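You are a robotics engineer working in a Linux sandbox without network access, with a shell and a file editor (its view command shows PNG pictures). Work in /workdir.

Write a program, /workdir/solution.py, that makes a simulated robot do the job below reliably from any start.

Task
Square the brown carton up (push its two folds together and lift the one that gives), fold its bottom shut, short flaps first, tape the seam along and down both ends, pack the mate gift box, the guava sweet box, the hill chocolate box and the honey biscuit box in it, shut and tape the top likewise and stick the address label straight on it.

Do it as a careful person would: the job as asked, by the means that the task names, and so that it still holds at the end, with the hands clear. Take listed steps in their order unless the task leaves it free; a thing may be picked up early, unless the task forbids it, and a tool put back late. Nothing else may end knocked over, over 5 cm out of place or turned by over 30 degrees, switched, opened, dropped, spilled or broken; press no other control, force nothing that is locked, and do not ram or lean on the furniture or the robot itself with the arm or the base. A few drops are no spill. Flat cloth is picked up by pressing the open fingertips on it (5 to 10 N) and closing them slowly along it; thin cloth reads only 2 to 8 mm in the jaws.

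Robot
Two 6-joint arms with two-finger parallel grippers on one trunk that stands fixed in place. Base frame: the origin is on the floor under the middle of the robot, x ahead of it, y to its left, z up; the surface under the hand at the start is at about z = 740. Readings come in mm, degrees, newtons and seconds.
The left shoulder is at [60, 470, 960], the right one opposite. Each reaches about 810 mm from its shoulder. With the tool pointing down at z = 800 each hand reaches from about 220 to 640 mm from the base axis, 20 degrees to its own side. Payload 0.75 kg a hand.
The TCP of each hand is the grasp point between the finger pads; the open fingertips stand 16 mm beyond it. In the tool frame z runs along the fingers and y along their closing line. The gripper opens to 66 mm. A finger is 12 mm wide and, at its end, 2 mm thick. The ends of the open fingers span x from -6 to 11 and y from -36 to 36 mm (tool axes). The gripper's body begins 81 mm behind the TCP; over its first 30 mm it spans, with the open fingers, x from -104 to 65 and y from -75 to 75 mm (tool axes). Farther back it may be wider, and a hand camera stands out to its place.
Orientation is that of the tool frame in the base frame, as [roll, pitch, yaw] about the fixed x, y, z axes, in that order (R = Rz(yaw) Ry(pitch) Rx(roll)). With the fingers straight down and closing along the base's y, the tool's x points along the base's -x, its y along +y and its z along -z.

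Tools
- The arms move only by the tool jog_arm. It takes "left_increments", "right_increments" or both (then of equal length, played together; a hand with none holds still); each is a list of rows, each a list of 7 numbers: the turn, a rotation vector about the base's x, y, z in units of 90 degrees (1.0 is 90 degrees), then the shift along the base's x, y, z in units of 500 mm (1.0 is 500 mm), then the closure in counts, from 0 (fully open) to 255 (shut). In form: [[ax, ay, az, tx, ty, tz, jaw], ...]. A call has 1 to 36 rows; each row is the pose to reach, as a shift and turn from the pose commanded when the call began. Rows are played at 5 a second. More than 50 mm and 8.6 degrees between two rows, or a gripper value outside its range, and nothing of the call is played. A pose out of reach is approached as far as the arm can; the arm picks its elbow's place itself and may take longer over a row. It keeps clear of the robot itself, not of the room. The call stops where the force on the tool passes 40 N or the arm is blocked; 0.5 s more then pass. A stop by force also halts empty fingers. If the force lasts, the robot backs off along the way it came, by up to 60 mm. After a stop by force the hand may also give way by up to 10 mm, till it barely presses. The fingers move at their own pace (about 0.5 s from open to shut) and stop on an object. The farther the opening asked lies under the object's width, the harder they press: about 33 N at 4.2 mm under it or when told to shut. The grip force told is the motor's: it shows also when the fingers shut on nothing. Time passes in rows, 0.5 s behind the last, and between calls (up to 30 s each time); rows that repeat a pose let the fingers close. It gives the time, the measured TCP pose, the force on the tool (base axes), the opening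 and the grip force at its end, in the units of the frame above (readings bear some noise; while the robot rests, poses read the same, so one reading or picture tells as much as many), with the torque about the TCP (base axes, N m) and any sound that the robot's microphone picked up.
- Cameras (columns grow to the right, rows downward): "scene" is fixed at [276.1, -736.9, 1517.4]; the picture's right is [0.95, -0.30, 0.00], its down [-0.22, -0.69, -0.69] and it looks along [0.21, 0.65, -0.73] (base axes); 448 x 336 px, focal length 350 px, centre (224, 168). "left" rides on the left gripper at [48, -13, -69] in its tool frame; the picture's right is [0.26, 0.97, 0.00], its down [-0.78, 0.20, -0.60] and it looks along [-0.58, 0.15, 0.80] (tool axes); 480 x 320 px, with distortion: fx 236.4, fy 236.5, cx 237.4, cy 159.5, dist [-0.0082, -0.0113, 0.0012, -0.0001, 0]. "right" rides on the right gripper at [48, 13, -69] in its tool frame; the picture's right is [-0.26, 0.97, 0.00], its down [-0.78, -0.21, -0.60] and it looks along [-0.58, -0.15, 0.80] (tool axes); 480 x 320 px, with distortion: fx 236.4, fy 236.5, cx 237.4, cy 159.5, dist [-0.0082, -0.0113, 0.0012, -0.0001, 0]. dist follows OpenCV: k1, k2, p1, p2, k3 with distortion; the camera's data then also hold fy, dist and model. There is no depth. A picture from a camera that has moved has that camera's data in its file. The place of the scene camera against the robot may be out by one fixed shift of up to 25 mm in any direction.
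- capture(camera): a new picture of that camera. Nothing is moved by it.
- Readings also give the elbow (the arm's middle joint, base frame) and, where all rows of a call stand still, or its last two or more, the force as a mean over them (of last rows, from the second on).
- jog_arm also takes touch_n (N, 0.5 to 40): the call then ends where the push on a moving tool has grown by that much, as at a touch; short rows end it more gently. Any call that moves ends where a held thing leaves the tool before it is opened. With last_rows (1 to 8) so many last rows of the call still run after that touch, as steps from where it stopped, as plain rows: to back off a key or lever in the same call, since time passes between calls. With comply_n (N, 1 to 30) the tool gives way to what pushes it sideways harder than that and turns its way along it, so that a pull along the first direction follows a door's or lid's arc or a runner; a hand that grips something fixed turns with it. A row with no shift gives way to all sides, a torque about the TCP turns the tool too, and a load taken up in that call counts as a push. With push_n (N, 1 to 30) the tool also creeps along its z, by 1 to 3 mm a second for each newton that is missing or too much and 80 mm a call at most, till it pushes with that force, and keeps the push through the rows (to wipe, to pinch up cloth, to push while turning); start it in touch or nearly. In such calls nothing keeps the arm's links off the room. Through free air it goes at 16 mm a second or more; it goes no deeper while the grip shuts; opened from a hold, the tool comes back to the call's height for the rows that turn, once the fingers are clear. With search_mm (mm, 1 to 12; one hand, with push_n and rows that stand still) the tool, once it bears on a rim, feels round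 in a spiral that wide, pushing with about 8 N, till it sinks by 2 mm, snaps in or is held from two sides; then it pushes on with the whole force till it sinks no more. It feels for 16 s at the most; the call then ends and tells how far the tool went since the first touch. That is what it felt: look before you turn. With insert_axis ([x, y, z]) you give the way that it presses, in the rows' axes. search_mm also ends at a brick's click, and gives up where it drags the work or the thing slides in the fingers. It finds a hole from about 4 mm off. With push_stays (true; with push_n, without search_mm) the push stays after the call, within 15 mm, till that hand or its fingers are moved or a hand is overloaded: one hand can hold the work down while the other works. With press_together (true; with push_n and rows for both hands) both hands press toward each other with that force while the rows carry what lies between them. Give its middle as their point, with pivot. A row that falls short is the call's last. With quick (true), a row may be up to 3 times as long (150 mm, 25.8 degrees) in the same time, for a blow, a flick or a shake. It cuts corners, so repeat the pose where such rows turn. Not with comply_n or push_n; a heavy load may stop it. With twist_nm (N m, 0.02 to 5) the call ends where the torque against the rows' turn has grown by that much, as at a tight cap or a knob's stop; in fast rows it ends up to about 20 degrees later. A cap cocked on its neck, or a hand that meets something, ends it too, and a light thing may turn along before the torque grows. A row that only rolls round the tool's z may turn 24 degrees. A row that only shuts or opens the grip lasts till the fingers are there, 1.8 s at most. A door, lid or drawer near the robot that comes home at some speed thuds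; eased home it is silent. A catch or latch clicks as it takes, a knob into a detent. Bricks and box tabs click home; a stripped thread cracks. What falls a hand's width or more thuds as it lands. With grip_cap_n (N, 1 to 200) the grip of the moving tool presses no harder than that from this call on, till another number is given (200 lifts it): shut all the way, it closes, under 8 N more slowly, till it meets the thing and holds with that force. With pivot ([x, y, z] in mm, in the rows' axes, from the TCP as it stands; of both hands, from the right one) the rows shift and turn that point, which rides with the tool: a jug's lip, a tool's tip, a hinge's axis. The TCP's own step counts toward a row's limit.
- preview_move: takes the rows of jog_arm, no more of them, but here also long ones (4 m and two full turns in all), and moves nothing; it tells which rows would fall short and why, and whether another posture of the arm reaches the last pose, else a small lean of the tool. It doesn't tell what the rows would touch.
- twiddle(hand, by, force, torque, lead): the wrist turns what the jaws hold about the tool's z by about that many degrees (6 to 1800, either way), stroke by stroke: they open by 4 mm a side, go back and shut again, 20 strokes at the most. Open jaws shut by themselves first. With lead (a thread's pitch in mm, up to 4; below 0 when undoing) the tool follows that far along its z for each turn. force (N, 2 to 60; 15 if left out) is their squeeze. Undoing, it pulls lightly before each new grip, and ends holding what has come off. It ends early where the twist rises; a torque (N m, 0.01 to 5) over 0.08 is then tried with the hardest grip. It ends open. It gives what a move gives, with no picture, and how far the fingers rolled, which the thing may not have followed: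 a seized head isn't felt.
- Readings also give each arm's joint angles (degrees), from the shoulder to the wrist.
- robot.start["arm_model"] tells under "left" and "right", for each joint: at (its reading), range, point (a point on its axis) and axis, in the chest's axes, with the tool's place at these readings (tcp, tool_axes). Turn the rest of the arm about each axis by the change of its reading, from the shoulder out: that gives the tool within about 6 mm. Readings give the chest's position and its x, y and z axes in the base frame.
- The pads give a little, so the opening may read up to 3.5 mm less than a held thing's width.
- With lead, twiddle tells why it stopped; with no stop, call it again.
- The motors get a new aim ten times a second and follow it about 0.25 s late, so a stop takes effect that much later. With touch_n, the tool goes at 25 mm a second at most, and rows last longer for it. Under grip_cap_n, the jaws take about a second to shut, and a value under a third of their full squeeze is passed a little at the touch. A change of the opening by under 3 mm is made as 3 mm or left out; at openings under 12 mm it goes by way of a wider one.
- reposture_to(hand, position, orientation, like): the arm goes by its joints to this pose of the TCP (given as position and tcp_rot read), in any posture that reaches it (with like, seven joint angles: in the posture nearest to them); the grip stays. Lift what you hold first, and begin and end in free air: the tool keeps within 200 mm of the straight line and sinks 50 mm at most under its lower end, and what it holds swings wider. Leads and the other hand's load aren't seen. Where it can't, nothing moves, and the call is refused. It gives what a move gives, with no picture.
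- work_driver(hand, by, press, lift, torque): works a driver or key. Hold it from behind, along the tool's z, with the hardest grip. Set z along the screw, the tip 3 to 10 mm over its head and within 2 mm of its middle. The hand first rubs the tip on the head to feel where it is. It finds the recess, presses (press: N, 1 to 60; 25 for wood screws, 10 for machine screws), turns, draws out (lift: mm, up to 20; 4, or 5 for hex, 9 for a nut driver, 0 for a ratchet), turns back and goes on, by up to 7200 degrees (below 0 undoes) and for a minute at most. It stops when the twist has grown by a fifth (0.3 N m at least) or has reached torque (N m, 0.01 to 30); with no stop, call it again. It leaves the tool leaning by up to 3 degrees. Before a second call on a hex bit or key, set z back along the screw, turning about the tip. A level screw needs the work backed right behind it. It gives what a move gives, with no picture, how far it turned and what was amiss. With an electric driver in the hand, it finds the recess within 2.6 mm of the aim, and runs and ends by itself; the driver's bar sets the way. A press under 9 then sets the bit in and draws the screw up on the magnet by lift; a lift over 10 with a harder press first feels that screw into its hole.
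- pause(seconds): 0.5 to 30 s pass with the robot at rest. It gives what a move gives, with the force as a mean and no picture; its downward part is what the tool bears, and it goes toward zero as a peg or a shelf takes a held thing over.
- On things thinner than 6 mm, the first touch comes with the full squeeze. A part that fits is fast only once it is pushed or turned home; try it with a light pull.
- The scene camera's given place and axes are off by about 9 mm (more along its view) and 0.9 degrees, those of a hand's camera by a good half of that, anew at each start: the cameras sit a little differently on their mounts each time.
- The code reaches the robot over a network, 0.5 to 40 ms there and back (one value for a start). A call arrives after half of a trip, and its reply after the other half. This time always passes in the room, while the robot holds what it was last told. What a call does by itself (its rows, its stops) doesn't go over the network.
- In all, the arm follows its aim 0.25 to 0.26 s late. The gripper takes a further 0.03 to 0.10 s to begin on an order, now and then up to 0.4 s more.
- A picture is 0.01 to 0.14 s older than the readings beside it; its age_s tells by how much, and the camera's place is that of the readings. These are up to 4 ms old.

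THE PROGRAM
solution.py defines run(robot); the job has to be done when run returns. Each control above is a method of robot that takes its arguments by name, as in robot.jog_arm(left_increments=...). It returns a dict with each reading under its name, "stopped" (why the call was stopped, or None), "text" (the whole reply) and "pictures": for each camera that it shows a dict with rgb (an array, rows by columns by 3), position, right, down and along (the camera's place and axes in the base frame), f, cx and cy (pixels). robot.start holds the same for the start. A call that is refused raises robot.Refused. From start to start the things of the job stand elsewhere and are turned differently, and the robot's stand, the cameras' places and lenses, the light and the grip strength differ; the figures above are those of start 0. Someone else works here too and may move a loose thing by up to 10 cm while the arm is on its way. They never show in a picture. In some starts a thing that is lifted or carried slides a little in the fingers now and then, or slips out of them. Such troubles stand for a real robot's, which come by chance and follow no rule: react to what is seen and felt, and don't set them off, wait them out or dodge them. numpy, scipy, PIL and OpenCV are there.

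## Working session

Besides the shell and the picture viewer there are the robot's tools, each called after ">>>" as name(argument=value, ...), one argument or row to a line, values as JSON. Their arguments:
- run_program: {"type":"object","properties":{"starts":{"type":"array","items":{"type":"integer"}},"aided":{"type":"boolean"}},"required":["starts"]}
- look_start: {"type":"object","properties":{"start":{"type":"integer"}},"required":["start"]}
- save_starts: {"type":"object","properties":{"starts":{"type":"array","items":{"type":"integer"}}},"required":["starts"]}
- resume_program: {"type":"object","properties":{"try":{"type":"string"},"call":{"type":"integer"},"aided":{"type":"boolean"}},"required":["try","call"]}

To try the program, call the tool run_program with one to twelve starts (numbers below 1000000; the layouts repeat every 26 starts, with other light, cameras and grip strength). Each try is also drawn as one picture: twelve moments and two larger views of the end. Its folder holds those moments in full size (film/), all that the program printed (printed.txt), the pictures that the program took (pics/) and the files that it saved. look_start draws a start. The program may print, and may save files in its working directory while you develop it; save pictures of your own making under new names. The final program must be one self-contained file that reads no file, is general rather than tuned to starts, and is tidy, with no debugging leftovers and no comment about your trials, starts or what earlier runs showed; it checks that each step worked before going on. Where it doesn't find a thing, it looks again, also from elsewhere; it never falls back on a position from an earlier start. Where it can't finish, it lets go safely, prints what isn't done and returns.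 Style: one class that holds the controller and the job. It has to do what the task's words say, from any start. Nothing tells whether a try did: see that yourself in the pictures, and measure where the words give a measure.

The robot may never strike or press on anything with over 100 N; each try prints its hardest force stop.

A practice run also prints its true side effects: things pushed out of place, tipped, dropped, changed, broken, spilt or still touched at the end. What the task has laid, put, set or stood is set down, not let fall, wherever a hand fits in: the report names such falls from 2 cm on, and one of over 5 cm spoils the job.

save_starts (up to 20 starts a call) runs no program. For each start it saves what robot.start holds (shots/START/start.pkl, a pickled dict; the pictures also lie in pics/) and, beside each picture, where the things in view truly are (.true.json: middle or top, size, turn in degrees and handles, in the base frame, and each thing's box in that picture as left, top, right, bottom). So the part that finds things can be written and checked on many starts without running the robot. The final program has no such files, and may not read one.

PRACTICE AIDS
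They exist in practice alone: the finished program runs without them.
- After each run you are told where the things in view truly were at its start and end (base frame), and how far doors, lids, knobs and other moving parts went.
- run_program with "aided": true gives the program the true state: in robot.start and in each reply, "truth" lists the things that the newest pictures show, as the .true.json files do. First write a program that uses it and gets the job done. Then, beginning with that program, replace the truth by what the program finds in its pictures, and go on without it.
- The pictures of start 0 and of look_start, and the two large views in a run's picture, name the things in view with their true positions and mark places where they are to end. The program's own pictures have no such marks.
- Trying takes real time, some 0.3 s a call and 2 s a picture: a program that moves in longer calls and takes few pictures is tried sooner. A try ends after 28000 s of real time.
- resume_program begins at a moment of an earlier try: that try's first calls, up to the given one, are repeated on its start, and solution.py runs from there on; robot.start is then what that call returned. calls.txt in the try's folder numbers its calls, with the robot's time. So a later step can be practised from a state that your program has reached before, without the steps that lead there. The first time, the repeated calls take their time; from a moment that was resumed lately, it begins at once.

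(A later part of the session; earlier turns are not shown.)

```bash
cd /workdir; cat src/b_move.py src/c_see.py
```

```text
class CartonJob:
    """The controller and the job. A step that cannot be done raises RuntimeError."""

    def __init__(self, robot):
        self.robot, self.now = robot, robot.start
        self.fault = {h: np.zeros(15) for h in HANDS}
        self.goal, self.lead, self.aim, self.command, self.drift = {}, {}, {}, {}, {}
        for hand in HANDS:
            self.take_up(hand, self.unsagged(hand))
        self.load = {h: np.zeros((0, 3)) for h in HANDS}
        self.table_tint = {h: vec(-.18, -.22) for h in HANDS}
        self.cells = np.stack(np.broadcast_arrays(*np.mgrid[140:800:CELL, -820:520:CELL], TABLE), -1)
        self.obstacles = {'table': block((400, 0, TABLE - 100), 0, (2000, 3000, 100)),
                          'stand': block((0, 0, 0), 0, (380, 1300, 833))}
        self.floor = self.tabletop = self.flat = self.tube = self.carton = self.gun = self.gun_grip = self.label = None
        self.boxes, self.heard, self.unsure = {}, '', set()

    # Moving

    def joints(self, hand):
        return np.delete(self.now[hand + '_joint angles'], 2)

    def read(self, hand):
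        """The pose that the motors tell."""
        tool = Rotation.from_euler('xyz', self.now[hand + '_tcp_rot'], degrees=True).as_matrix()
        return vec(*self.now[hand + '_position']), tool, self.now[hand + '_grip_width']

    def unsagged(self, hand):
        """The command that would hold the hand where it is."""
        return nudged(hand, self.read(hand), self.joints(hand), -sag(self.joints(hand)))

    def flipped(self, hand):
        return self.joints(hand)[4] < 0

    def corrected(self, hand, pose, sign, flipped=None):
        """Turns a motor pose into the true one (sign 1), or a true one into the motors' (sign -1)."""
        fault = sign * self.fault[hand]
        q = inverse(hand, pose, self.flipped(hand) if flipped is None else flipped)
        return shifted(nudged(hand, pose, q, fault[:6]), fault[6:9])

    def pose(self, hand):
        return self.corrected(hand, self.read(hand), 1)

    def tips(self, hand, side=0):
        position, tool, opening = self.pose(hand)
        return position + tool @ vec(0, side * opening / 2, FINGERTIP)

    def lag(self, hand):
        return self.goal[hand][0] - self.pose(hand)[0]

    def force(self, hand):
        return vec(*self.now.get(hand + '_mean force', self.now[hand + '_force']))

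    def holds(self, hand, width, play=5):
        return abs(self.read(hand)[2] + 1 - width) < play

    def take_up(self, hand, command):
        """Starts afresh from the pose that the robot holds as its command."""
        q = inverse(hand, command, self.flipped(hand))
        self.command[hand], self.aim[hand] = command, nudged(hand, command, q, sag(q))
        self.goal[hand], self.drift[hand] = self.corrected(hand, self.aim[hand], 1), (q + sag(q), np.zeros(6))
        self.drop_lead(hand)

    def commanded(self, hand, aim):
        """The pose to command so that the joints, which sag and stick, come to a motor pose."""
        q, (last, drift) = inverse(hand, aim, self.flipped(hand)), self.drift[hand]
        drift = np.clip(drift + (q - last) / .15, -1, 1)
        self.aim[hand], self.drift[hand] = aim, (q, drift)
        return nudged(hand, aim, q, (STICTION + vec(0, sag(q)[1] / 2, 0, 0, 0, 0)) * drift - sag(q))

    def send(self, rows, **options):
        """Plays rows of motor poses. Returns why it stopped: None, 'touch', 'slip' or 'jam'."""
        pace = 3 if 'quick' in options else 1
        queue = [{h: self.commanded(h, r[min(k, len(r) - 1)]) for h, r in rows.items()} for k in range(max(map(len, rows.values())))]
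        while queue:
            part, done = [self.command], []
            for k, row in enumerate(queue):
                count = 1 + int(max(steps(part[-1][h], row[h], 49 * pace, 8.4 * pace) for h in row))
                part, done = part + [{h: between(part[-1][h], row[h], (n + 1) / count) for h in row} for n in range(count)], done + [k] * count
            increments = {h + '_increments': [np.r_[turn_of(r[h][1] @ part[0][h][1].T) / 90, (r[h][0] - part[0][h][0]) / 500,
                                                    np.clip(255 * (1 - r[h][2] / OPEN), 0, 255)].tolist()
                                              for r in part[1:37]] for h in rows}
            self.now = self.robot.jog_arm(**increments, **options)
            self.heard += ' '.join(re.findall('heard:.*', self.now['text']))
            why = self.now['stopped']
            if not why:
                self.command = self.command | part[:37][-1]
                queue = queue[done[36]:] if len(done) > 36 else []
                continue
            number = re.search(r'row (\d+)', why)
            k = int(np.clip(int(number.group(1)) if number else 1, 1, len(done)))
            self.command = self.command | part[k]
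            for hand in HANDS:
                self.command[hand] = shifted(self.unsagged(hand), 0, self.command[hand][2])
                self.unsure.add(hand)
            if 'held thing' in why and not any(len(self.load[h]) for h in HANDS):
                queue = queue[done[k - 1] + 1:] or queue[-1:]
                continue
            for hand in rows:
                self.take_up(hand, self.command[hand])
            return 'touch' if 'as was asked' in why else 'slip' if 'held thing' in why else 'jam'
        return None

    def move(self, ways, step=30, swing=7, hold=0, **options):
        """Takes the hands in straight lines, and together, through their lists of poses."""
        rows, last = {h: [] for h in ways}, dict(self.aim)
        for poses in zip(*ways.values()):
            aims = {h: self.corrected(h, (p[0] + self.lead[h][0], self.lead[h][1] @ p[1], p[2]), -1)
                    for h, p in zip(ways, poses)}
            count = max(1, int(np.ceil(max(steps(last[h], aims[h], step, swing) for h in ways))))
            for h in ways:
                rows[h] += [between(last[h], aims[h], (k + 1) / count) for k in range(count)]
            last = aims
        self.goal.update({h: way[-1] for h, way in ways.items()})
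        return self.send({h: r + r[-1:] * hold for h, r in rows.items()}, **options)

    def go(self, hand, *poses, **options):
        return self.move({hand: poses}, **options)

    def grip(self, hands, opening, **options):
        self.goal.update({h: shifted(self.goal[h], 0, opening) for h in hands})
        return self.send({h: [shifted(self.aim[h], 0, opening)] for h in hands}, **options)

    def correct_lead(self, hand, gain=1.0, limit=45):
        shift, twist = self.lead[hand]
        shift = shift + gain * self.lag(hand)
        miss = turn_of(self.goal[hand][1] @ self.pose(hand)[1].T)
        self.lead[hand] = unit(shift) * min(norm(shift), limit), turn(miss * (gain == 1)) @ twist

    def settle(self, hands, tolerance=2.5, tries=2):
        """Makes up for the soft joints until the hands stand at their goals."""
        for _ in range(tries):
            if max(norm(self.lag(h)) for h in hands) < tolerance:
                return
            for h in hands:
                self.correct_lead(h)
            self.move({h: [self.goal[h]] for h in hands})

    def follow(self, ways, gain=.6, limit=30):
        """Leads the hands through poses against a load, pose by pose. Returns whether they got through."""
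        for poses in zip(*ways.values()):
            stop = self.move({h: [p] for h, p in zip(ways, poses)}, step=12)
            if stop == 'jam' or max(norm(self.force(h)) for h in ways) > limit:
                return False
            for h in ways:
                self.correct_lead(h, gain)
        return True

    def drop_lead(self, *hands):
        self.lead.update({h: (np.zeros(3), np.eye(3)) for h in hands})

    def body(self, hand, pose):
        """Points on the gripper, its load and the underside of the forearm."""
        forearm = np.linspace(pose[0] - pose[1][:, 2] * WRIST, forward(hand, inverse(hand, pose))[2], 5) - 30 * Z
        return np.vstack([np.vstack([hull(pose[2]), self.load[hand]]) @ pose[1].T + pose[0], forearm])

    def blocks(self, *without):
        return [b for name, b in self.obstacles.items() if name not in without]

    def route(self, hand, start, end, opening, blocks):
        """Joint angles along a free way between two sets of them, lifted as little as needed."""
        def lifted(q, angle):
            up = forward(hand, q - vec(0, angle, 0, 0, 0, 0))
            pose = up[0] + (forward(hand, q)[1] - up[1])[:, 2] * WRIST, forward(hand, q)[1]
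            return np.clip(inverse(hand, pose, q[4] < 0), JOINT_LOW, JOINT_HIGH)

        best = None
        for rise, fall in (0, 0), (10, 0), (0, 10), (10, 10), (20, 8), (8, 20), (20, 20), (32, 15), (15, 32), (35, 35):
            knots = [start] + [lifted(q, a) for q, a in ((start, rise), (end, fall)) if a] + [end]
            way = np.vstack([start] + [np.linspace(a, b, 2 + int(np.abs(b - a).max() / 3))[1:]
                                       for a, b in zip(knots, knots[1:])])
            poses = [(*forward(hand, q)[:2], opening) for q in way]
            gaps = np.array([clearance(self.body(hand, p), blocks) for p in poses])
            gone = np.cumsum([0] + [norm(a[0] - b[0]) for a, b in zip(poses, poses[1:])])
            spare = (gaps - np.minimum(22, np.minimum(gaps[0] + gone / 8, gaps[-1] + (gone[-1] - gone) / 8))).min()
            if best is None or spare > best[0] + 2:
                best = spare, way
            if spare > -4:
                break
        return best[1]

    def travel(self, ways, step=75, swing=16, hold=1):
        """Takes the hands quickly by their joints through lists of poses, round what is in the way."""
        rows = {}
        for hand, way in ways.items():
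            blocks, flipped = self.blocks(), self.flipped(hand)
            for other in set(HANDS) - set(ways):
                position, tool, _ = self.pose(other)
                blocks.append((position + tool @ vec(-20, 0, -140), tool, vec(95, 70, 70)))
            last, poses, q = self.aim[hand], [], inverse(hand, self.aim[hand], flipped)
            for pose in way:
                if leeway(hand, pose, flipped) < -8:
                    raise RuntimeError(f'the {hand} hand does not reach {pose[0].round()}')
                route = self.route(hand, q, inverse(hand, self.corrected(hand, pose, -1), flipped), pose[2], blocks)
                fine = [(*forward(hand, a + (b - a) * k / 3)[:2], pose[2]) for a, b in zip(route, route[1:]) for k in (1, 2, 3)]
                for this, following in zip(fine, fine[1:] + [None]):
                    if following is None or steps(last, following, step, swing) > 1:
                        poses.append(last := this)
                q = route[-1]
            rows[hand] = poses + poses[-1:] * hold
            self.goal[hand] = way[-1]
        self.drop_lead(*ways)
        stop = self.send(rows, quick=True)
        if stop == 'jam':
            raise RuntimeError('an arm was stopped on its way')
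        for hand in self.unsure & set(ways) if hold and not stop else ():
            (position, tool, opening), aim, read = self.command[hand], self.aim[hand], self.read(hand)
            self.command[hand] = position + read[0] - aim[0], read[1] @ aim[1].T @ tool, opening
            self.unsure.remove(hand)
        return stop

    def repose(self, hand, pose, flipped):
        """Goes to a pose in free air, with the wrist bent the other way if need be."""
        if flipped == self.flipped(hand):
            self.travel({hand: [pose]})
            return
        aim = shifted(self.corrected(hand, pose, -1, flipped), 0, self.aim[hand][2])
        self.now = self.robot.reposture_to(
            hand=hand, position=aim[0].tolist(), like=np.insert(inverse(hand, aim, flipped), 2, 0).tolist(),
            orientation=Rotation.from_matrix(aim[1]).as_euler('xyz', degrees=True).tolist())
        if self.now['stopped']:
            raise RuntimeError('an arm was stopped on its way')
        self.take_up(hand, aim)
        self.unsure.discard(hand)

    def resting(self, hand):
        return watching(hand, vec(300, -SIDE[hand] * 330 - 70, 1180), vec(345, -90, 845))

    # Seeing

    def look(self, hand):
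        """A picture from a hand's camera, with a mask for each colour."""
        reply = self.robot.capture(camera=hand)
        return self.view_of(hand, reply['pictures'][hand], self.joints(hand), self.read(hand))

    def view_of(self, hand, shot, joints, pose):
        lens = np.array([[shot['f'], 0, shot['cx']], [0, shot.get('fy', shot['f']), shot['cy']], [0, 0, 1]])
        rgb = cv2.undistort(shot['rgb'], lens, vec(*shot.get('dist', [0] * 5))).astype(np.float32)
        view = SimpleNamespace(hand=hand, lens=lens, rgb=rgb, joints=joints, eye=vec(*shot['position']),
                               axes=np.column_stack([shot['right'], shot['down'], shot['along']]))
        fingers = np.zeros(rgb.shape[:2], np.uint8)
        for side in (-1, 1):
            corners = [vec(x * (8 + .325 * d), side * (pose[2] / 2 - 2 + y * (6 + .46 * d)), FINGERTIP + 2 - d)
                       for d in (0, 72) for x in (-1, 1) for y in (0, 1)]
            pixels = self.project(view, corners @ pose[1].T + pose[0], np.zeros(15))
            cv2.fillConvexPoly(fingers, cv2.convexHull(pixels.astype(np.int32)), 1)
        scene = rgb[..., 1][(fingers == 0) & (rgb.min(2) < 190)]
        smooth = cv2.GaussianBlur(rgb, (0, 0), .7) * np.float32(np.clip(105 / np.median(scene), 1, 2.5))
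        light = np.log(smooth + 8)
        tint = light[..., ::2] - light[..., 1:2]
        table = (np.abs(tint - self.table_tint[hand]).max(2) < .13) & (tint.max(2) < -.06) & (smooth[..., 1] > 50)
        if table.mean() > .05:
            self.table_tint[hand] = np.median(tint[table], 0)
        tint = tint - self.table_tint[hand].astype(np.float32)
        nearest = np.argmin([(tint[..., 0] - r) ** 2 + (tint[..., 1] - b) ** 2 for _, r, b in TINTS], 0)
        names = [name for name, _, _ in TINTS]
        nearest[(smooth.max(2) < 13) | (fingers > 0) & (smooth.max(2) < 90)] = names.index('grey')
        masks = {name: (np.array(names) == name)[nearest].astype(np.float32) for name in set(names)}
        masks['white'] = masks['grey'] * (smooth.min(2) > 150)
        masks['hidden'] = cv2.morphologyEx(masks['grey'] - masks['white'], cv2.MORPH_OPEN, np.ones((4, 4)))
        for name, size in ('card', 5), ('white', 7), ('red', 7), ('purple', 7), ('yellow', 7), ('green', 11):
            solid = cv2.medianBlur(masks[name], 3)
            masks[name] = cv2.morphologyEx(solid, cv2.MORPH_CLOSE, cv2.getStructuringElement(cv2.MORPH_ELLIPSE, (size, size)))
        view.masks = masks
        return view

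    def camera(self, view, fault=None):
        """The true place and axes of the camera that took a view."""
        fault = self.fault[view.hand] if fault is None else fault
        read, tool, _ = forward(view.hand, view.joints)
        true, true_tool, _ = forward(view.hand, view.joints + fault[:6])
        eye = true + fault[6:9] + true_tool @ ((view.eye - read) @ tool + fault[9:12])
        return eye, true_tool @ tool.T @ view.axes @ turn(fault[12:])

    def project(self, view, points, fault=None):
        eye, frame = self.camera(view, fault)
        rays = (points - eye) @ frame @ view.lens.T
        return rays[..., :2] / np.maximum(rays[..., 2:], 1)

    def floor_map(self, views, colour, height):
        """Per cell of the table: 1 where the views show the colour at that height, -1 where another, 0 if hidden."""
        votes, weights = 0, 1e-3
        for view in views:
            pixels = self.project(view, self.cells + Z * height)
            rays = self.cells + Z * height - view.eye
            seen = sample(1 - view.masks['hidden'] * (.7 if colour == 'white' else 1), pixels)
            seen = seen * (rays[..., 2] ** 2 / (rays ** 2).sum(2)) ** 2
            votes, weights = votes + seen * (2 * sample(view.masks[colour], pixels) - 1), weights + seen
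        return (votes / (weights + .05)).astype(np.float32)

    def scan(self, views, colour, height, size, yaws, allowed=True):
        """Where a level rectangle of a colour fits best, as (x, y, yaw) and a score up to 1."""
        chart, best = self.floor_map(views, colour, height), (None, -1)
        half = int(np.hypot(*size) / 2 / CELL) + 6
        grid = np.stack(np.mgrid[-half:half + 1, -half:half + 1], -1) * CELL
        for yaw in yaws:
            out = (np.abs(grid @ turn(Z * yaw)[:2, :2]) - vec(*size) / 2).max(2)
            inner, rim = out < 0, (out > 3) & (out < 22)
            score = cv2.filter2D(chart, -1, (.6 * inner / inner.sum() - .4 * rim / rim.sum()).astype(np.float32),
                                 borderType=cv2.BORDER_CONSTANT) * allowed
            if score.max() > best[1]:
                best = vec(*self.cells[np.unravel_index(score.argmax(), score.shape)][:2], yaw), score.max()
        return best

    def cover(self, views, shape, guesses, strides):
        """Shifts a model of card until its silhouettes cover the card in the views."""
        charts = [cv2.resize(2 * v.masks['card'] - 1 + v.masks['hidden'], None, fx=.25, fy=.25, interpolation=cv2.INTER_AREA)
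                  for v in views]

        def score(values):
            total = 0
            for view, chart in zip(views, charts):
                silhouette = np.zeros(chart.shape, np.uint8)
                for corners in np.clip(self.project(view, shape(values)) * 2, -8000, 8000).astype(np.int32):
                    cv2.fillConvexPoly(silhouette, corners, 1, shift=3)
                total += (chart * silhouette).sum()
            return total

        def climb(best):
            for scale in (4, 4, 4, 2, 2, 1, 1):
                for stride in np.diag(strides)[np.nonzero(strides)] * scale:
                    best = max((best, best + stride, best - stride), key=score)
            return best

        return max((climb(vec(*guess)) for guess in guesses), key=score)

    def edges(self, view, colour, quads, reach):
        """Seeks the colour's edge across the model's outline: which points, their normals and where it was found."""
        face, edge, share, normal = outline(self.project(view, quads), view.rgb.shape)
        if not len(face):
            return None
        start = self.project(view, quads[face, edge] * (1 - share[:, None]) + quads[face, (edge + 1) % 4] * share[:, None])
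        steps = np.arange(-reach - 4, reach + 4.1, .5)
        lines = start[:, None] + steps[:, None] * normal[:, None]
        total = np.cumsum(sample(view.masks[colour], lines), 1)
        fall, where = (2 * total[:, 8:-8] - total[:, :-16] - total[:, 16:]) / 8, steps[8:-8] + .25
        best = np.argmax(fall - .25 * np.abs(where) / reach, 1)
        shades = sample(view.rgb, lines)
        slope = np.linalg.norm(shades[:, 2:] - shades[:, :-2], axis=2) ** 3 * (np.abs(steps[1:-1] - where[best, None]) < 1.8)
        found = start + normal * (slope @ steps[1:-1] / (slope.sum(1) + 1e-9))[:, None]
        shown = 1 - view.masks['hidden'] * (colour != 'white')
        good = (fall.max(1) > .55) & (sample(shown, (found + 4 * normal)[None])[0] > .5)
        open_view = sample(shown, (start + 4 * normal)[None])[0] > .5
        return SimpleNamespace(view=view, face=face[good], edge=edge[good], share=share[good, None],
                               normal=normal[good], found=found[good], expected=(open_view | good).sum())

    def fit(self, views, model, guess, spread, reaches=(14, 8, 4, 3), calibrate=False):
        """Fits a model, which gives (colour, quads) pairs, to the outlines in the views.

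        With `calibrate` the arms' faults are fitted along with it. Returns the values, their
        uncertainty, and the share of the outline in view that agrees."""
        n = len(guess)
        prior, spread = vec(*guess), vec(*spread)
        values = prior.copy()
        if calibrate:
            prior, spread = np.r_[prior, np.zeros(30)], np.r_[spread, FAULT_SPREAD, FAULT_SPREAD]
            values = np.r_[values, self.fault[LEFT], self.fault[RIGHT]]

        def faults(v):
            return dict(zip(HANDS, v[n:].reshape(2, -1))) if calibrate else self.fault

        def misses(v):
            parts, fault, out = model(v[:n]), faults(v), []
            for k, m in marks:
                quads = parts[k][1]
                points = quads[m.face, m.edge] * (1 - m.share) + quads[m.face, (m.edge + 1) % 4] * m.share
                out.append(((self.project(m.view, points, fault[m.view.hand]) - m.found) * m.normal).sum(1))
            return np.concatenate(out)

        for reach in reaches:
            marks = [(k, self.edges(view, colour, quads, reach))
                     for view in views for k, (colour, quads) in enumerate(model(values[:n]))]
            marks = [(k, m) for k, m in marks if m]
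            if sum(len(m.face) for _, m in marks) < 8:
                return values[:n], spread[:n], 0
            miss = left = misses(values)
            slope = np.array([misses(values + step) - miss for step in np.eye(len(values)) * .02]).T / .02
            for scale in (reach, reach / 2, reach / 4, reach / 4):
                weighted = slope.T / (1 + (left / scale) ** 2) / EDGE_NOISE ** 2
                information = weighted @ slope + np.diag(spread ** -2.0)
                step = -np.linalg.solve(information, weighted @ miss + (values - prior) / spread ** 2)
                left = miss + slope @ step
            values = values + step
            self.fault = faults(values)
        agree = (np.abs(left) < 2).sum() / sum(m.expected for _, m in marks)
        return values[:n], np.sqrt(np.diag(np.linalg.inv(information)))[:n], agree
```

```bash
cd /workdir; cat src/d_start.py src/e_open.py
```

```text
    # Finding the things

    def survey(self):
        """Finds everything on the table, and learns from these pictures how the arms' readings err."""
        stations = {LEFT: [((290, 260, 1200), (430, 130), 0), ((300, 90, 1120), (400, -110), 60),
                           ((440, 200, 1110), (430, -20), -55), ((330, 330, 1130), (430, 260), -20)],
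                    RIGHT: [((290, -340, 1220), (430, -270), 0), ((400, -480, 1130), (410, -300), 55),
                            ((330, -190, 1130), (410, -230), -60), ((370, -540, 1130), (460, -520), 10)]}
        views = []
        for station in zip(*stations.values()):
            self.travel({h: [watching(h, vec(*eye), vec(*target, TABLE), roll)]
                         for h, (eye, target, roll) in zip(HANDS, station)})
            views += [self.look(h) for h in HANDS]
        self.study(views)

    def study(self, views):
        x, y = self.cells[..., 0], self.cells[..., 1]
        place, score = self.scan(views[1::2], 'card', 10, (410, 270), range(-135, -44, 5), x > 220)
        if score < .3:
            raise RuntimeError('the flat carton is not to be seen')
        guess = place - 205 * heading(place[2])
        self.flat, _, agree = self.fit(views, lambda v: [('card', flat_shape(*v))], guess, (50, 50, 10),
                                       (32, 20, 12, 6, 4), calibrate=True)
        if agree < .5:
            raise RuntimeError('the flat carton does not look as it should')
        table = cv2.morphologyEx((self.floor_map(views, 'table', 0) > .3).astype(np.uint8), cv2.MORPH_OPEN, np.ones((7, 7)))
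        self.tabletop = cv2.fillConvexPoly(np.zeros_like(table), cv2.convexHull(cv2.findNonZero(table)), 1) > 0
        found = {name: self.seek_box(name, views, y > place[1]) for name in BOXES}
        found = {name: box for name, box in found.items() if box is not None}

        def model(v):
            return [('card', flat_shape(*v[:3]))] + [(BOXES[name][0], faces(*block((*w[:2], TABLE), w[2], BOXES[name][1])))
                                                     for name, w in zip(found, v[3:].reshape(-1, 3))]

        guess = np.r_[self.flat, np.ravel([(*box.foot[:2], box.yaw) for box in found.values()])]
        values = self.fit(views, model, guess, (50, 50, 10) * (len(found) + 1), (6, 4, 3), calibrate=True)[0]
        self.flat = values[:3]
        for name, w in zip(found, values[3:].reshape(-1, 3)):
            self.note_box(name, SimpleNamespace(foot=vec(*w[:2], TABLE), yaw=w[2], size=BOXES[name][1]))
        self.seek_label(views)
        self.seek_gun(views, y < place[1])
        self.floor = self.floor_map(views, 'table', 0) > 0
        for box in found.values():
            self.floor |= np.hypot(x - box.foot[0], y - box.foot[1]) < 75
        self.floor &= self.tabletop
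        self.goal = {h: self.corrected(h, self.aim[h], 1) for h in HANDS}

    def seek_box(self, name, views, region=True, expected=None):
        """Looks for a box on the table: where it is expected, else anywhere, lying flat or on its side."""
        colour, (length, width, height) = BOXES[name]
        best = None, .62
        tries = [(expected.size, 0, (*expected.foot[:2], expected.yaw))] if expected else []
        for size, handicap, place in tries + [((length, width, height), 0, None), ((length, height, width), .12, None)]:
            if place is None:
                place, score = self.scan(views, colour, size[2], size[:2], range(0, 180, 10), self.tabletop & region)
                if score < .4:
                    continue
            values, doubt, agree = self.fit(views, lambda v: [(colour, faces(*block(v[:3], v[3], size)))],
                                            (*place[:2], TABLE, place[2]), (20, 20, 1.5, 10))
            if agree - handicap > best[1] and doubt[:2].max() < 6:
                best = SimpleNamespace(foot=vec(*values[:2], TABLE), yaw=values[3], size=size), agree - handicap
            if best[1] > .8:
                break
        return best[0]

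    def note_box(self, name, box):
        self.boxes[name], self.obstacles[name] = box, block(box.foot, box.yaw, box.size)

    def seek_label(self, views):
        """Looks for the label on its feeder; its yaw points from its free end into the feeder."""
        place, score = self.scan(views, 'white', LABEL_HEIGHT, LABEL, range(-60, 61, 6),
                                 self.tabletop & (self.cells[..., 1] > self.flat[1] - 60))
        if score < .4:
            return False
        self.label = self.fit(views, lambda v: [('white', faces(*block((*v[:2], TABLE), v[2], (*LABEL, LABEL_HEIGHT)))[:1])],
                              place, (20, 20, 10), (8, 4, 3))[0]
        self.note_label()
        return True

    def note_label(self):
        foot, yaw = vec(*self.label[:2], TABLE), self.label[2]
        self.obstacles['feeder'] = block(foot + 26 * heading(yaw), yaw, (122, 120, LABEL_HEIGHT + 1))
        self.obstacles['label'] = block(foot + (LABEL_HEIGHT - 4) * Z, yaw, (*LABEL, 8))

    def seek_gun(self, views, region=True):
        """Looks for the tape gun on the table, by the red of its handle and hub."""
        handle, score = self.scan(views, 'red', 42, (116, 24), range(-90, 90, 6), self.tabletop & region)
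        if score < .35:
            return False
        fits = []
        for yaw in handle[2], handle[2] + 180:
            guess = vec(*handle[:2], yaw) + turn(Z * yaw) @ vec(93, 17, 0)
            fits.append(self.fit(views, lambda v: [('red', gun_shape(vec(*v[:2], TABLE + 29), turn(Z * v[2])))],
                                 guess, (25, 25, 10), (16, 8, 4, 3)))
        values, _, agree = max(fits, key=lambda fit: fit[2])
        if agree < .55:
            return False
        self.gun = values
        self.obstacles['gun'] = block((*values[:2], TABLE), values[2], (307, 125, 58))
        return True

    def search(self, hand, what, seek, near):
        """Looks from further and further places round `near` until seek(views) succeeds."""
        views = []
        for offset in (0, 0), (0, 160), (0, -160), (130, 0), (-110, 0):
            target = vec(*(near[:2] + offset), TABLE)
            toward = unit((SHOULDER[hand] - target) * (1, 1, 0))
            poses = [watching(hand, target + toward * back + Z * 400, target) for back in range(40, 400, 40)]
            poses = [p for p in poses if leeway(hand, p) > 5]
            if poses:
                self.repose(hand, poses[0], False)
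                views.append(self.look(hand))
                if seek(views):
                    return
        raise RuntimeError(f'the {what} is not to be seen')

    # The boxes

    def box_grip(self, box, end, lean, offset=0, tilt=0):
        """The open jaws astride a box, with the camera toward one of its ends."""
        way = heading(box.yaw) * end
        height = max(box.size[2] - 18, 6 + OPEN / 2 * sin(abs(tilt)))
        return tips_at(box.foot + way * offset + Z * height, turn(way * tilt) @ leaning(way, (way, lean)), OPEN)

    def free_grip(self, hand, blocks, *grip, tilts=(0, 9, -9, 17, -17)):
        """Such a grip that the hand can reach, tilted sideways as little as it must be; else None."""
        for tilt in tilts:
            pose = self.box_grip(*grip, tilt)
            if (all(leeway(hand, p) > 3 for p in (pose, backed(pose, 50), raised(pose)))
                    and all(clearance(self.body(hand, p), blocks) > 4 for p in (pose, backed(pose, 50)))):
                return pose
        return None

    def packing_ends(self, name, box):
        """The ends of a box with which the left hand can take it as it must for packing."""
        blocks = self.blocks(name, 'table', 'carton') + [block((*PACK_SPOT[:2], TABLE), PACK_SPOT[2], (200, 265, 195))]
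        return [end for end in (1, -1) if self.free_grip(LEFT, blocks, box, end, *STACKS[name][1:])]

    def well_placed(self, name, box):
        lowest = faces(*block(box.foot, box.yaw, box.size))[..., 1].min()
        return lowest > max(105, self.flat[1] + 85) and bool(self.packing_ends(name, box))

    def parking_plan(self, name, hand, suits, span):
        """A grip on a box, a free spot in a span of y that suits it, and the pose there."""
        box, blocks = self.boxes[name], self.blocks(name, 'table')
        grips = [(end, lean) for lean in (0, 15, -15, 28, -25, 38) for end in (1, -1)
                 if self.free_grip(hand, blocks, box, end, lean, 0)][:3]
        rim = np.array([(a, b, 0) for a in np.linspace(-.5, .5, 5) for b in (-.5, 0, .5)]) * box.size
        floor = cv2.erode(self.floor.astype(np.uint8), np.ones((7, 7)))
        spots = sorted(itertools.product(range(240, 640, 15), range(*span, 15), range(0, 180, 15)),
                       key=lambda s: s[1] + .5 * abs(s[0] - 340) + .4 * abs(s[2] - 90))
        for gap, (x, y, yaw) in itertools.product((34, 24), spots if grips else ()):
            points = rim @ turn(Z * yaw).T + (x, y, TABLE + 10)
            cells = np.round((points - self.cells[0, 0])[:, :2] / CELL).astype(int)
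            if (norm(vec(x, y, 0) - SHOULDER[hand] * (1, 1, 0)) > 720 or clearance(points, blocks) < gap
                    or not floor[tuple(np.minimum(cells, np.array(floor.shape) - 1).T)].all()):
                continue
            spot = SimpleNamespace(foot=vec(x, y, TABLE), yaw=yaw, size=box.size)
            for (end, lean), way in itertools.product(grips, (1, -1)) if suits(spot) else ():
                if place := self.free_grip(hand, blocks, spot, way, lean, 0, tilts=[0] if hand == LEFT else (0, 12, -12)):
                    return end, lean, spot, shifted(place, 0, 0)
        return None

    def find_box(self, name, hand=LEFT):
        def seek(views):
            box = self.seek_box(name, views, self.cells[..., 1] > -330)
            if box:
                self.note_box(name, box)
            return box

        self.search(hand, name, seek, self.boxes[name].foot if name in self.boxes else vec(400, 150, TABLE))

    def take_box(self, hand, name, end, lean, offset=0):
        """Looks closely at a box and grips it. Returns False if it has to be planned anew."""
        box, blocks = self.boxes[name], self.blocks(name, 'table')
        grip = self.free_grip(hand, blocks, box, end, lean, offset) or self.box_grip(box, end, lean, offset)
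        self.travel({hand: [max((shifted(backed(grip, back), grip[1][:, 0] * aside) for back, aside in ((105, 22), (75, 0))),
                                key=lambda p: min(leeway(hand, p), 3))]})
        seen = self.seek_box(name, [self.look(hand)], np.linalg.norm(self.cells - box.foot, axis=2) < 150, box)
        if not seen:
            self.find_box(name, hand)
            return False
        seen.yaw = box.yaw + wrap(seen.yaw - box.yaw, 180)
        self.note_box(name, seen)
        if norm(seen.foot - box.foot) > 14 or abs(seen.yaw - box.yaw) > 10 or seen.size != box.size:
            return False
        twist = turn(Z * (seen.yaw - box.yaw))
        grip = seen.foot + twist @ (grip[0] - box.foot), twist @ grip[1], OPEN
        self.go(hand, backed(grip, 36))
        self.settle([hand])
        self.go(hand, grip, step=15)
        if self.lag(hand) @ grip[1][:, 2] < 9:
            self.grip([hand], 0, grip_cap_n=14)
            if self.holds(hand, box.size[1]):
                upright = self.box_grip(seen, end, lean, offset)
                corners = faces(*self.obstacles.pop(name)).reshape(-1, 3)
                self.load[hand] = (corners - upright[0]) @ upright[1]
                return True
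        self.go(hand, grip, backed(grip, 70), step=20, grip_cap_n=200)
        return False

    def carried(self, hand, name, stop):
        """Whether the box is still in the hand; if not, it is looked for where it fell."""
        if not stop and self.holds(hand, self.boxes[name].size[1]):
            return True
        self.load[hand] = np.zeros((0, 3))
        self.boxes[name].foot = vec(*self.tips(hand)[:2], TABLE)
        self.go(hand, backed(self.goal[hand], 40, OPEN), grip_cap_n=200)
        self.find_box(name, hand)
        return False

    def put_box(self, hand):
        self.grip([hand], OPEN, grip_cap_n=200)
        self.load[hand] = np.zeros((0, 3))

    def park(self, name, relay):
        """Tries to move a box out of the carton's way or, as a relay, to where the left hand reaches it well.

        Returns False if there is no way to."""
        def handy(spot):
            return any(self.free_grip(LEFT, self.blocks(name, 'table'), spot, end, 0, 0) for end in (1, -1))

        hand = RIGHT if relay else LEFT
        plan = (self.parking_plan(name, hand, handy, (-90, 200)) if relay else
                self.parking_plan(name, hand, lambda spot: self.well_placed(name, spot), (150, 460)))
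        if not plan:
            return False
        end, lean, spot, place = plan
        other = LEFT if relay else RIGHT
        if relay or self.goal[RIGHT][0][1] > -250:
            self.travel({other: [shifted(self.resting(other), -SIDE[other] * 120 * Y)]})
        if self.take_box(hand, name, end, lean):
            stop = self.travel({hand: [raised(self.goal[hand]), raised(place)]}, step=55, swing=14, hold=0)
            if self.carried(hand, name, stop) and self.carried(hand, name, self.go(hand, shifted(place, -2 * Z), step=20)):
                self.put_box(hand)
                self.go(hand, backed(place, 60, OPEN))
                self.note_box(name, spot)
        return True

    def make_room(self):
        """Moves the boxes that lie where the carton will be worked on."""
        for name in BOXES:
            if name not in self.boxes:
                self.find_box(name)
        for _ in range(14):
            astray = sorted((n for n in BOXES if not self.well_placed(n, self.boxes[n])), key=lambda n: -self.boxes[n].foot[1])
            if not any(self.park(name, relay) for relay in (False, True) for name in astray):
                break
        if min(box.foot[1] for box in self.boxes.values()) < 120:
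            raise RuntimeError('a box is in the way and cannot be moved')

    # Opening the carton

    def overview(self):
        self.travel({h: [self.resting(h)] for h in HANDS})
        return [self.look(h) for h in HANDS]

    def find_card(self, views, shape, guesses, strides, spread):
        """Fits a model of the carton; looks again from higher up if the views do not bear it out."""
        for rise in (0, 70, 120):
            if rise:
                self.travel({h: [shifted(self.resting(h), vec(-.3, -SIDE[h] * .5, 1) * rise)] for h in HANDS})
                views = [self.look(h) for h in HANDS]
            start = self.cover(views, lambda v: shape(*v), guesses, strides)
            values, _, agree = self.fit(views, lambda v: [('card', shape(*v))], start, spread, (10, 6, 4))
            if agree > .55:
                return values
        raise RuntimeError('the carton is not to be seen as it should be')

    def see_flat(self, views):
        self.flat = self.find_card(views, flat_shape, [self.flat], (8, 8, 2), (30, 30, 10))

    def see_tube(self, views, guesses):
        self.tube = self.find_card(views, tube_shape, guesses, (8, 8, 2, 4), (30, 30, 10, 20))
        corners = tube_shape(*self.tube).reshape(-1, 3)
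        self.obstacles['carton'] = block((*corners.mean(0)[:2], TABLE), self.tube[2],
                                         (np.ptp(corners @ heading(self.tube[2])), 275, np.ptp(corners[:, 2])))

    def at_fold(self, hand, point, yaw, opening=OPEN, lean=35):
        """A hand that leans away from the flat carton, with its lower fingertip at a point."""
        out = heading(yaw) * SIDE[hand]
        return tips_at(point, leaning(-heading(yaw + 90), (out, lean)), opening, -SIDE[hand])

    def flat_cost(self, x, y, yaw):
        """How ill a place of the flat carton suits the work on it."""
        fold, u, w = vec(x, y, TABLE + 5), heading(yaw), heading(yaw + 90)
        rim = np.array([fold + u * a + w * b + Z * z for a in range(0, 421, 30) for b in range(-138, 139, 46) for z in (0, 70)])
        blocks = self.blocks('table', 'carton')
        hands = (LEFT, self.at_fold(LEFT, fold - 14 * u, yaw, 0, 38)), (RIGHT, self.at_fold(RIGHT, fold + 424 * u, yaw))
        gaps = [clearance(rim, blocks) - 14] + [clearance(self.body(h, pose), blocks) - 4 for h, pose in hands]
        gaps += [x - 360, 435 - x, y + 55, 3 * (8 - abs(yaw + 90))]
        return (abs(x - 395) + abs(y + 10) + abs(yaw + 90)) / 10 - 4 * sum(min(0, gap) for gap in gaps)

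    def on_flat(self, hand, place, distance, lean):
        """Shut fingers on the flat carton, at a distance from its left fold, leaning toward their shoulder."""
        point = vec(*place[:2], TABLE + 12) + heading(place[2]) * distance
        return tips_at(point, leaning(-X, (unit((SHOULDER[hand] - point) * (1, 1, 0)), lean)), 0)

    def place_flat(self):
        """Drags the flat carton to where both hands reach its folds; only two hands can turn it."""
        for attempt in range(5):
            lean = next((a for a in range(10, 42, 3) if leeway(LEFT, shifted(self.on_flat(LEFT, self.flat, 45, a), 70 * Z)) > 3), None)
            holds = {LEFT: (45, lean), RIGHT: (320, 10)} if lean else {RIGHT: (205, 0)}
            spot = vec(*min(itertools.product(range(367, 500, 7), range(-45, 56, 10), [-90 if lean else self.flat[2]]),
                            key=lambda s: self.flat_cost(*s)))
            if self.flat_cost(*self.flat) < self.flat_cost(*spot) + 12 + 8 * attempt:
                return
            self.travel({LEFT: [self.resting(LEFT)]} | {h: [shifted(self.on_flat(h, self.flat, *holds[h]), 70 * Z)] for h in holds})
            before = self.flat
            self.see_flat([self.look(h) for h in HANDS])
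            if norm(self.flat - before) > 25:
                continue
            self.move({h: [shifted(self.on_flat(h, self.flat, *holds[h]), -8 * Z)] for h in holds}, step=20, hold=1)
            press = {h: (self.tips(h)[2] - TABLE - 12 - 7) * Z for h in holds}
            self.move({h: [shifted(self.on_flat(h, self.flat + (spot - self.flat) * k, *holds[h]), press[h]) for k in (0, .35, .7, 1.06)]
                       for h in holds}, step=18, swing=4, hold=1)
            self.move({h: [shifted(self.pose(h), 50 * Z, 0)] for h in holds})
            self.flat = spot
            self.see_flat(self.overview())

    def pinch_folds(self):
        """Sets a fingertip of each hand against a fold. Returns the right one's place, or None if the carton has moved."""
        fold, yaw = vec(*self.flat[:2], TABLE), self.flat[2]
        u = heading(yaw)

        def poses(up):
            return {LEFT: [self.at_fold(LEFT, tips[LEFT] + z * Z, yaw, 0, 38) for z in up],
                    RIGHT: [self.at_fold(RIGHT, tips[RIGHT] + z * Z, yaw) for z in up]}

        tips = {LEFT: fold - 12 * u, RIGHT: fold + 424 * u}
        self.travel(poses([75]))
        before = self.flat
        self.see_flat([self.look(h) for h in HANDS])
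        if norm(self.flat - before) > 9:
            return None
        tips = {h: tip + vec(*(self.flat - before)[:2], 0) for h, tip in tips.items()}
        self.move(poses([22, -6]), step=20, hold=1)
        for hand, lift in (LEFT, -4), (RIGHT, 6):
            tips[hand][2] = self.tips(hand, -SIDE[hand])[2] + lift
        if max(tip[2] for tip in tips.values()) > TABLE + 20:
            raise RuntimeError('a fingertip does not get down to the table')
        self.move(poses([0]))
        self.settle([RIGHT], 1.5, 3)
        for push in (40, 10, 8, 8):
            self.go(RIGHT, shifted(self.goal[RIGHT], -push * u), step=10)
            if self.lag(RIGHT) @ -u > 15:
                return self.tips(RIGHT, -1)
        raise RuntimeError('the folds are not to be felt')

    def swing_wall(self, foot, *arc, **options):
        """Leads the right fingertip round the carton's right foot, through (angle, radius, push, press, lean)."""
        u = heading(self.flat[2])
        self.go(RIGHT, *(self.at_fold(RIGHT, foot + radius * (u * cos(angle) + Z * sin(angle)) - push * u - press * Z,
                                      self.flat[2], OPEN, lean) for angle, radius, push, press, lean in arc), **options)

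    def square_up(self):
        """Pushes the two folds together, lifts the right one, and takes the walls well past upright."""
        for attempt in range(6):
            self.place_flat()
            fold = self.pinch_folds()
            if fold is None:
                continue
            yaw = self.flat[2]
            u = heading(yaw)
            foot, push = fold - 170 * u - 2 * Z, 40 + 4 * attempt
            self.swing_wall(foot, (1, 170, 22, 0, 35), (9, 170, 26, 0, 35), step=8)
            self.lead[LEFT] = self.lag(LEFT) * (1, 1, 0), np.eye(3)
            self.move({LEFT: [self.goal[LEFT]], RIGHT: [shifted(self.goal[RIGHT], (26 - push) * u)]}, step=5, hold=1)
            self.swing_wall(foot, (15, 166, push - 6, 0, 35), (22, 166, 22, 0, 35), step=8)
            self.drop_lead(LEFT)
            self.go(LEFT, self.goal[LEFT])
            self.swing_wall(foot, *((a, 165, 12, 0, min(35, 95 - a)) for a in (32, 43, 54, 65, 76)), step=16)
            foot = foot + ((self.tips(LEFT) - foot) @ u + 2 * HALF_LENGTH + 3) * u
            self.swing_wall(foot, (84, 163, 8, 0, 11), (92, 163, 10, 2, 7), step=10)
            press = np.clip(13 + self.lag(RIGHT)[2], -6, 8)
            self.go(RIGHT, shifted(self.goal[RIGHT], -press * Z))
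            self.go(LEFT, shifted(self.goal[LEFT], 60 * Z - 45 * u), shifted(self.goal[LEFT], 190 * Z - 150 * u), step=40)
            self.swing_wall(foot, *((a, 174, (135 - a) / 5, press + (210 - a) / 9, 7) for a in (100, 110, 119, 127, 135, 135)), step=15)
            self.obstacles['carton'] = block((*(foot - 90 * u)[:2], TABLE), yaw, (320, 275, 172))
            self.swing_wall(foot, *((a, 174, 0, press + 7, 7) for a in (122, 108, 94, 82)), (74, 190, 0, 0, 7), (68, 260, 0, 0, 20), step=20)
            self.see_tube(self.overview(), [(*(foot - 2 * HALF_LENGTH * u)[:2], yaw, angle) for angle in (70, 35, 3)])
            if self.tube[3] > 55:
                return
            del self.obstacles['carton']
            if self.tube[3] > 12:
                break
            self.flat = self.tube[:3]
        raise RuntimeError('the carton does not open')

    def hanging(self, hinge, yaw, tip, opening=0):
        """The right hand on the long flap by which the opened carton is tipped upright."""
        axis, side, out = (turn(Z * yaw) @ turn(Y * tip)).T
        way = axis * cos(20) + side * sin(20)
        return hinge - 64 * axis - 10 * side, axes(way, np.cross(way, out)), opening

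    def stand_up(self):
        """Takes the opened carton by its upper bottom flap and stands it bottom up."""
        for _ in range(3):
            x, y, yaw, angle = self.tube
            u, yaw = heading(yaw), yaw + 90
            wall = 2 * HALF_WIDTH * (u * cos(angle) + Z * sin(angle))
            hinge = vec(x, y, TABLE + 3) + HALF_LENGTH * u + wall - WALL / 2 * heading(yaw)
            self.travel({RIGHT: [backed(self.hanging(hinge + up * Z, yaw, 12, OPEN), 52) for up in (110, -12)]}, step=60)
            self.go(RIGHT, self.hanging(hinge - 6 * Z, yaw, 7, OPEN), step=20)
            self.go(RIGHT, self.hanging(hinge - 2 * Z, yaw, 4), hold=4)
            if self.holds(RIGHT, 4, 2.2):
                break
            self.go(RIGHT, *(backed(self.hanging(hinge + up * Z, yaw, 12, OPEN), 52) for up in (-12, 110)))
            self.see_tube(self.overview(), [self.tube])
        else:
            raise RuntimeError('the flap is not to be gripped')
        to_middle = HALF_WIDTH * vec(-sin(angle), cos(angle), 0)
        start, end = vec(440, -135, 990) + to_middle, vec(*WORK_SPOT[:2], 975)
        way = [self.hanging(vec(x, hinge[1] + (-135 - hinge[1]) * tip / 90, z), yaw * (1 - tip / 90), tip)
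               for x, z, tip in ((hinge[0] - 5, 960, 10), (365, 1000, 35), (400, 1000, 65), (440, 990, 90))]
        for share in np.linspace(.125, 1, 8):
            yaw = (WORK_SPOT[2] - 180) * share
            way.append(self.hanging(start + (end - start) * share - turn(Z * yaw) @ to_middle, yaw, 90))
        self.go(RIGHT, *way, shifted(way[-1], -30 * Z), step=24, swing=7.5, hold=3)
        self.settle([RIGHT], tries=1)
        self.go(RIGHT, shifted(way[-1], -51 * Z), step=8, hold=1)
        self.grip([RIGHT], 40)
        self.go(RIGHT, backed(self.goal[RIGHT], 70))
        self.note_carton(TABLE + 2 * FLAP + WALL - 86, (*WORK_SPOT, angle - 90, 0, 0, 0, 0))
        self.see_carton(self.overview())
```

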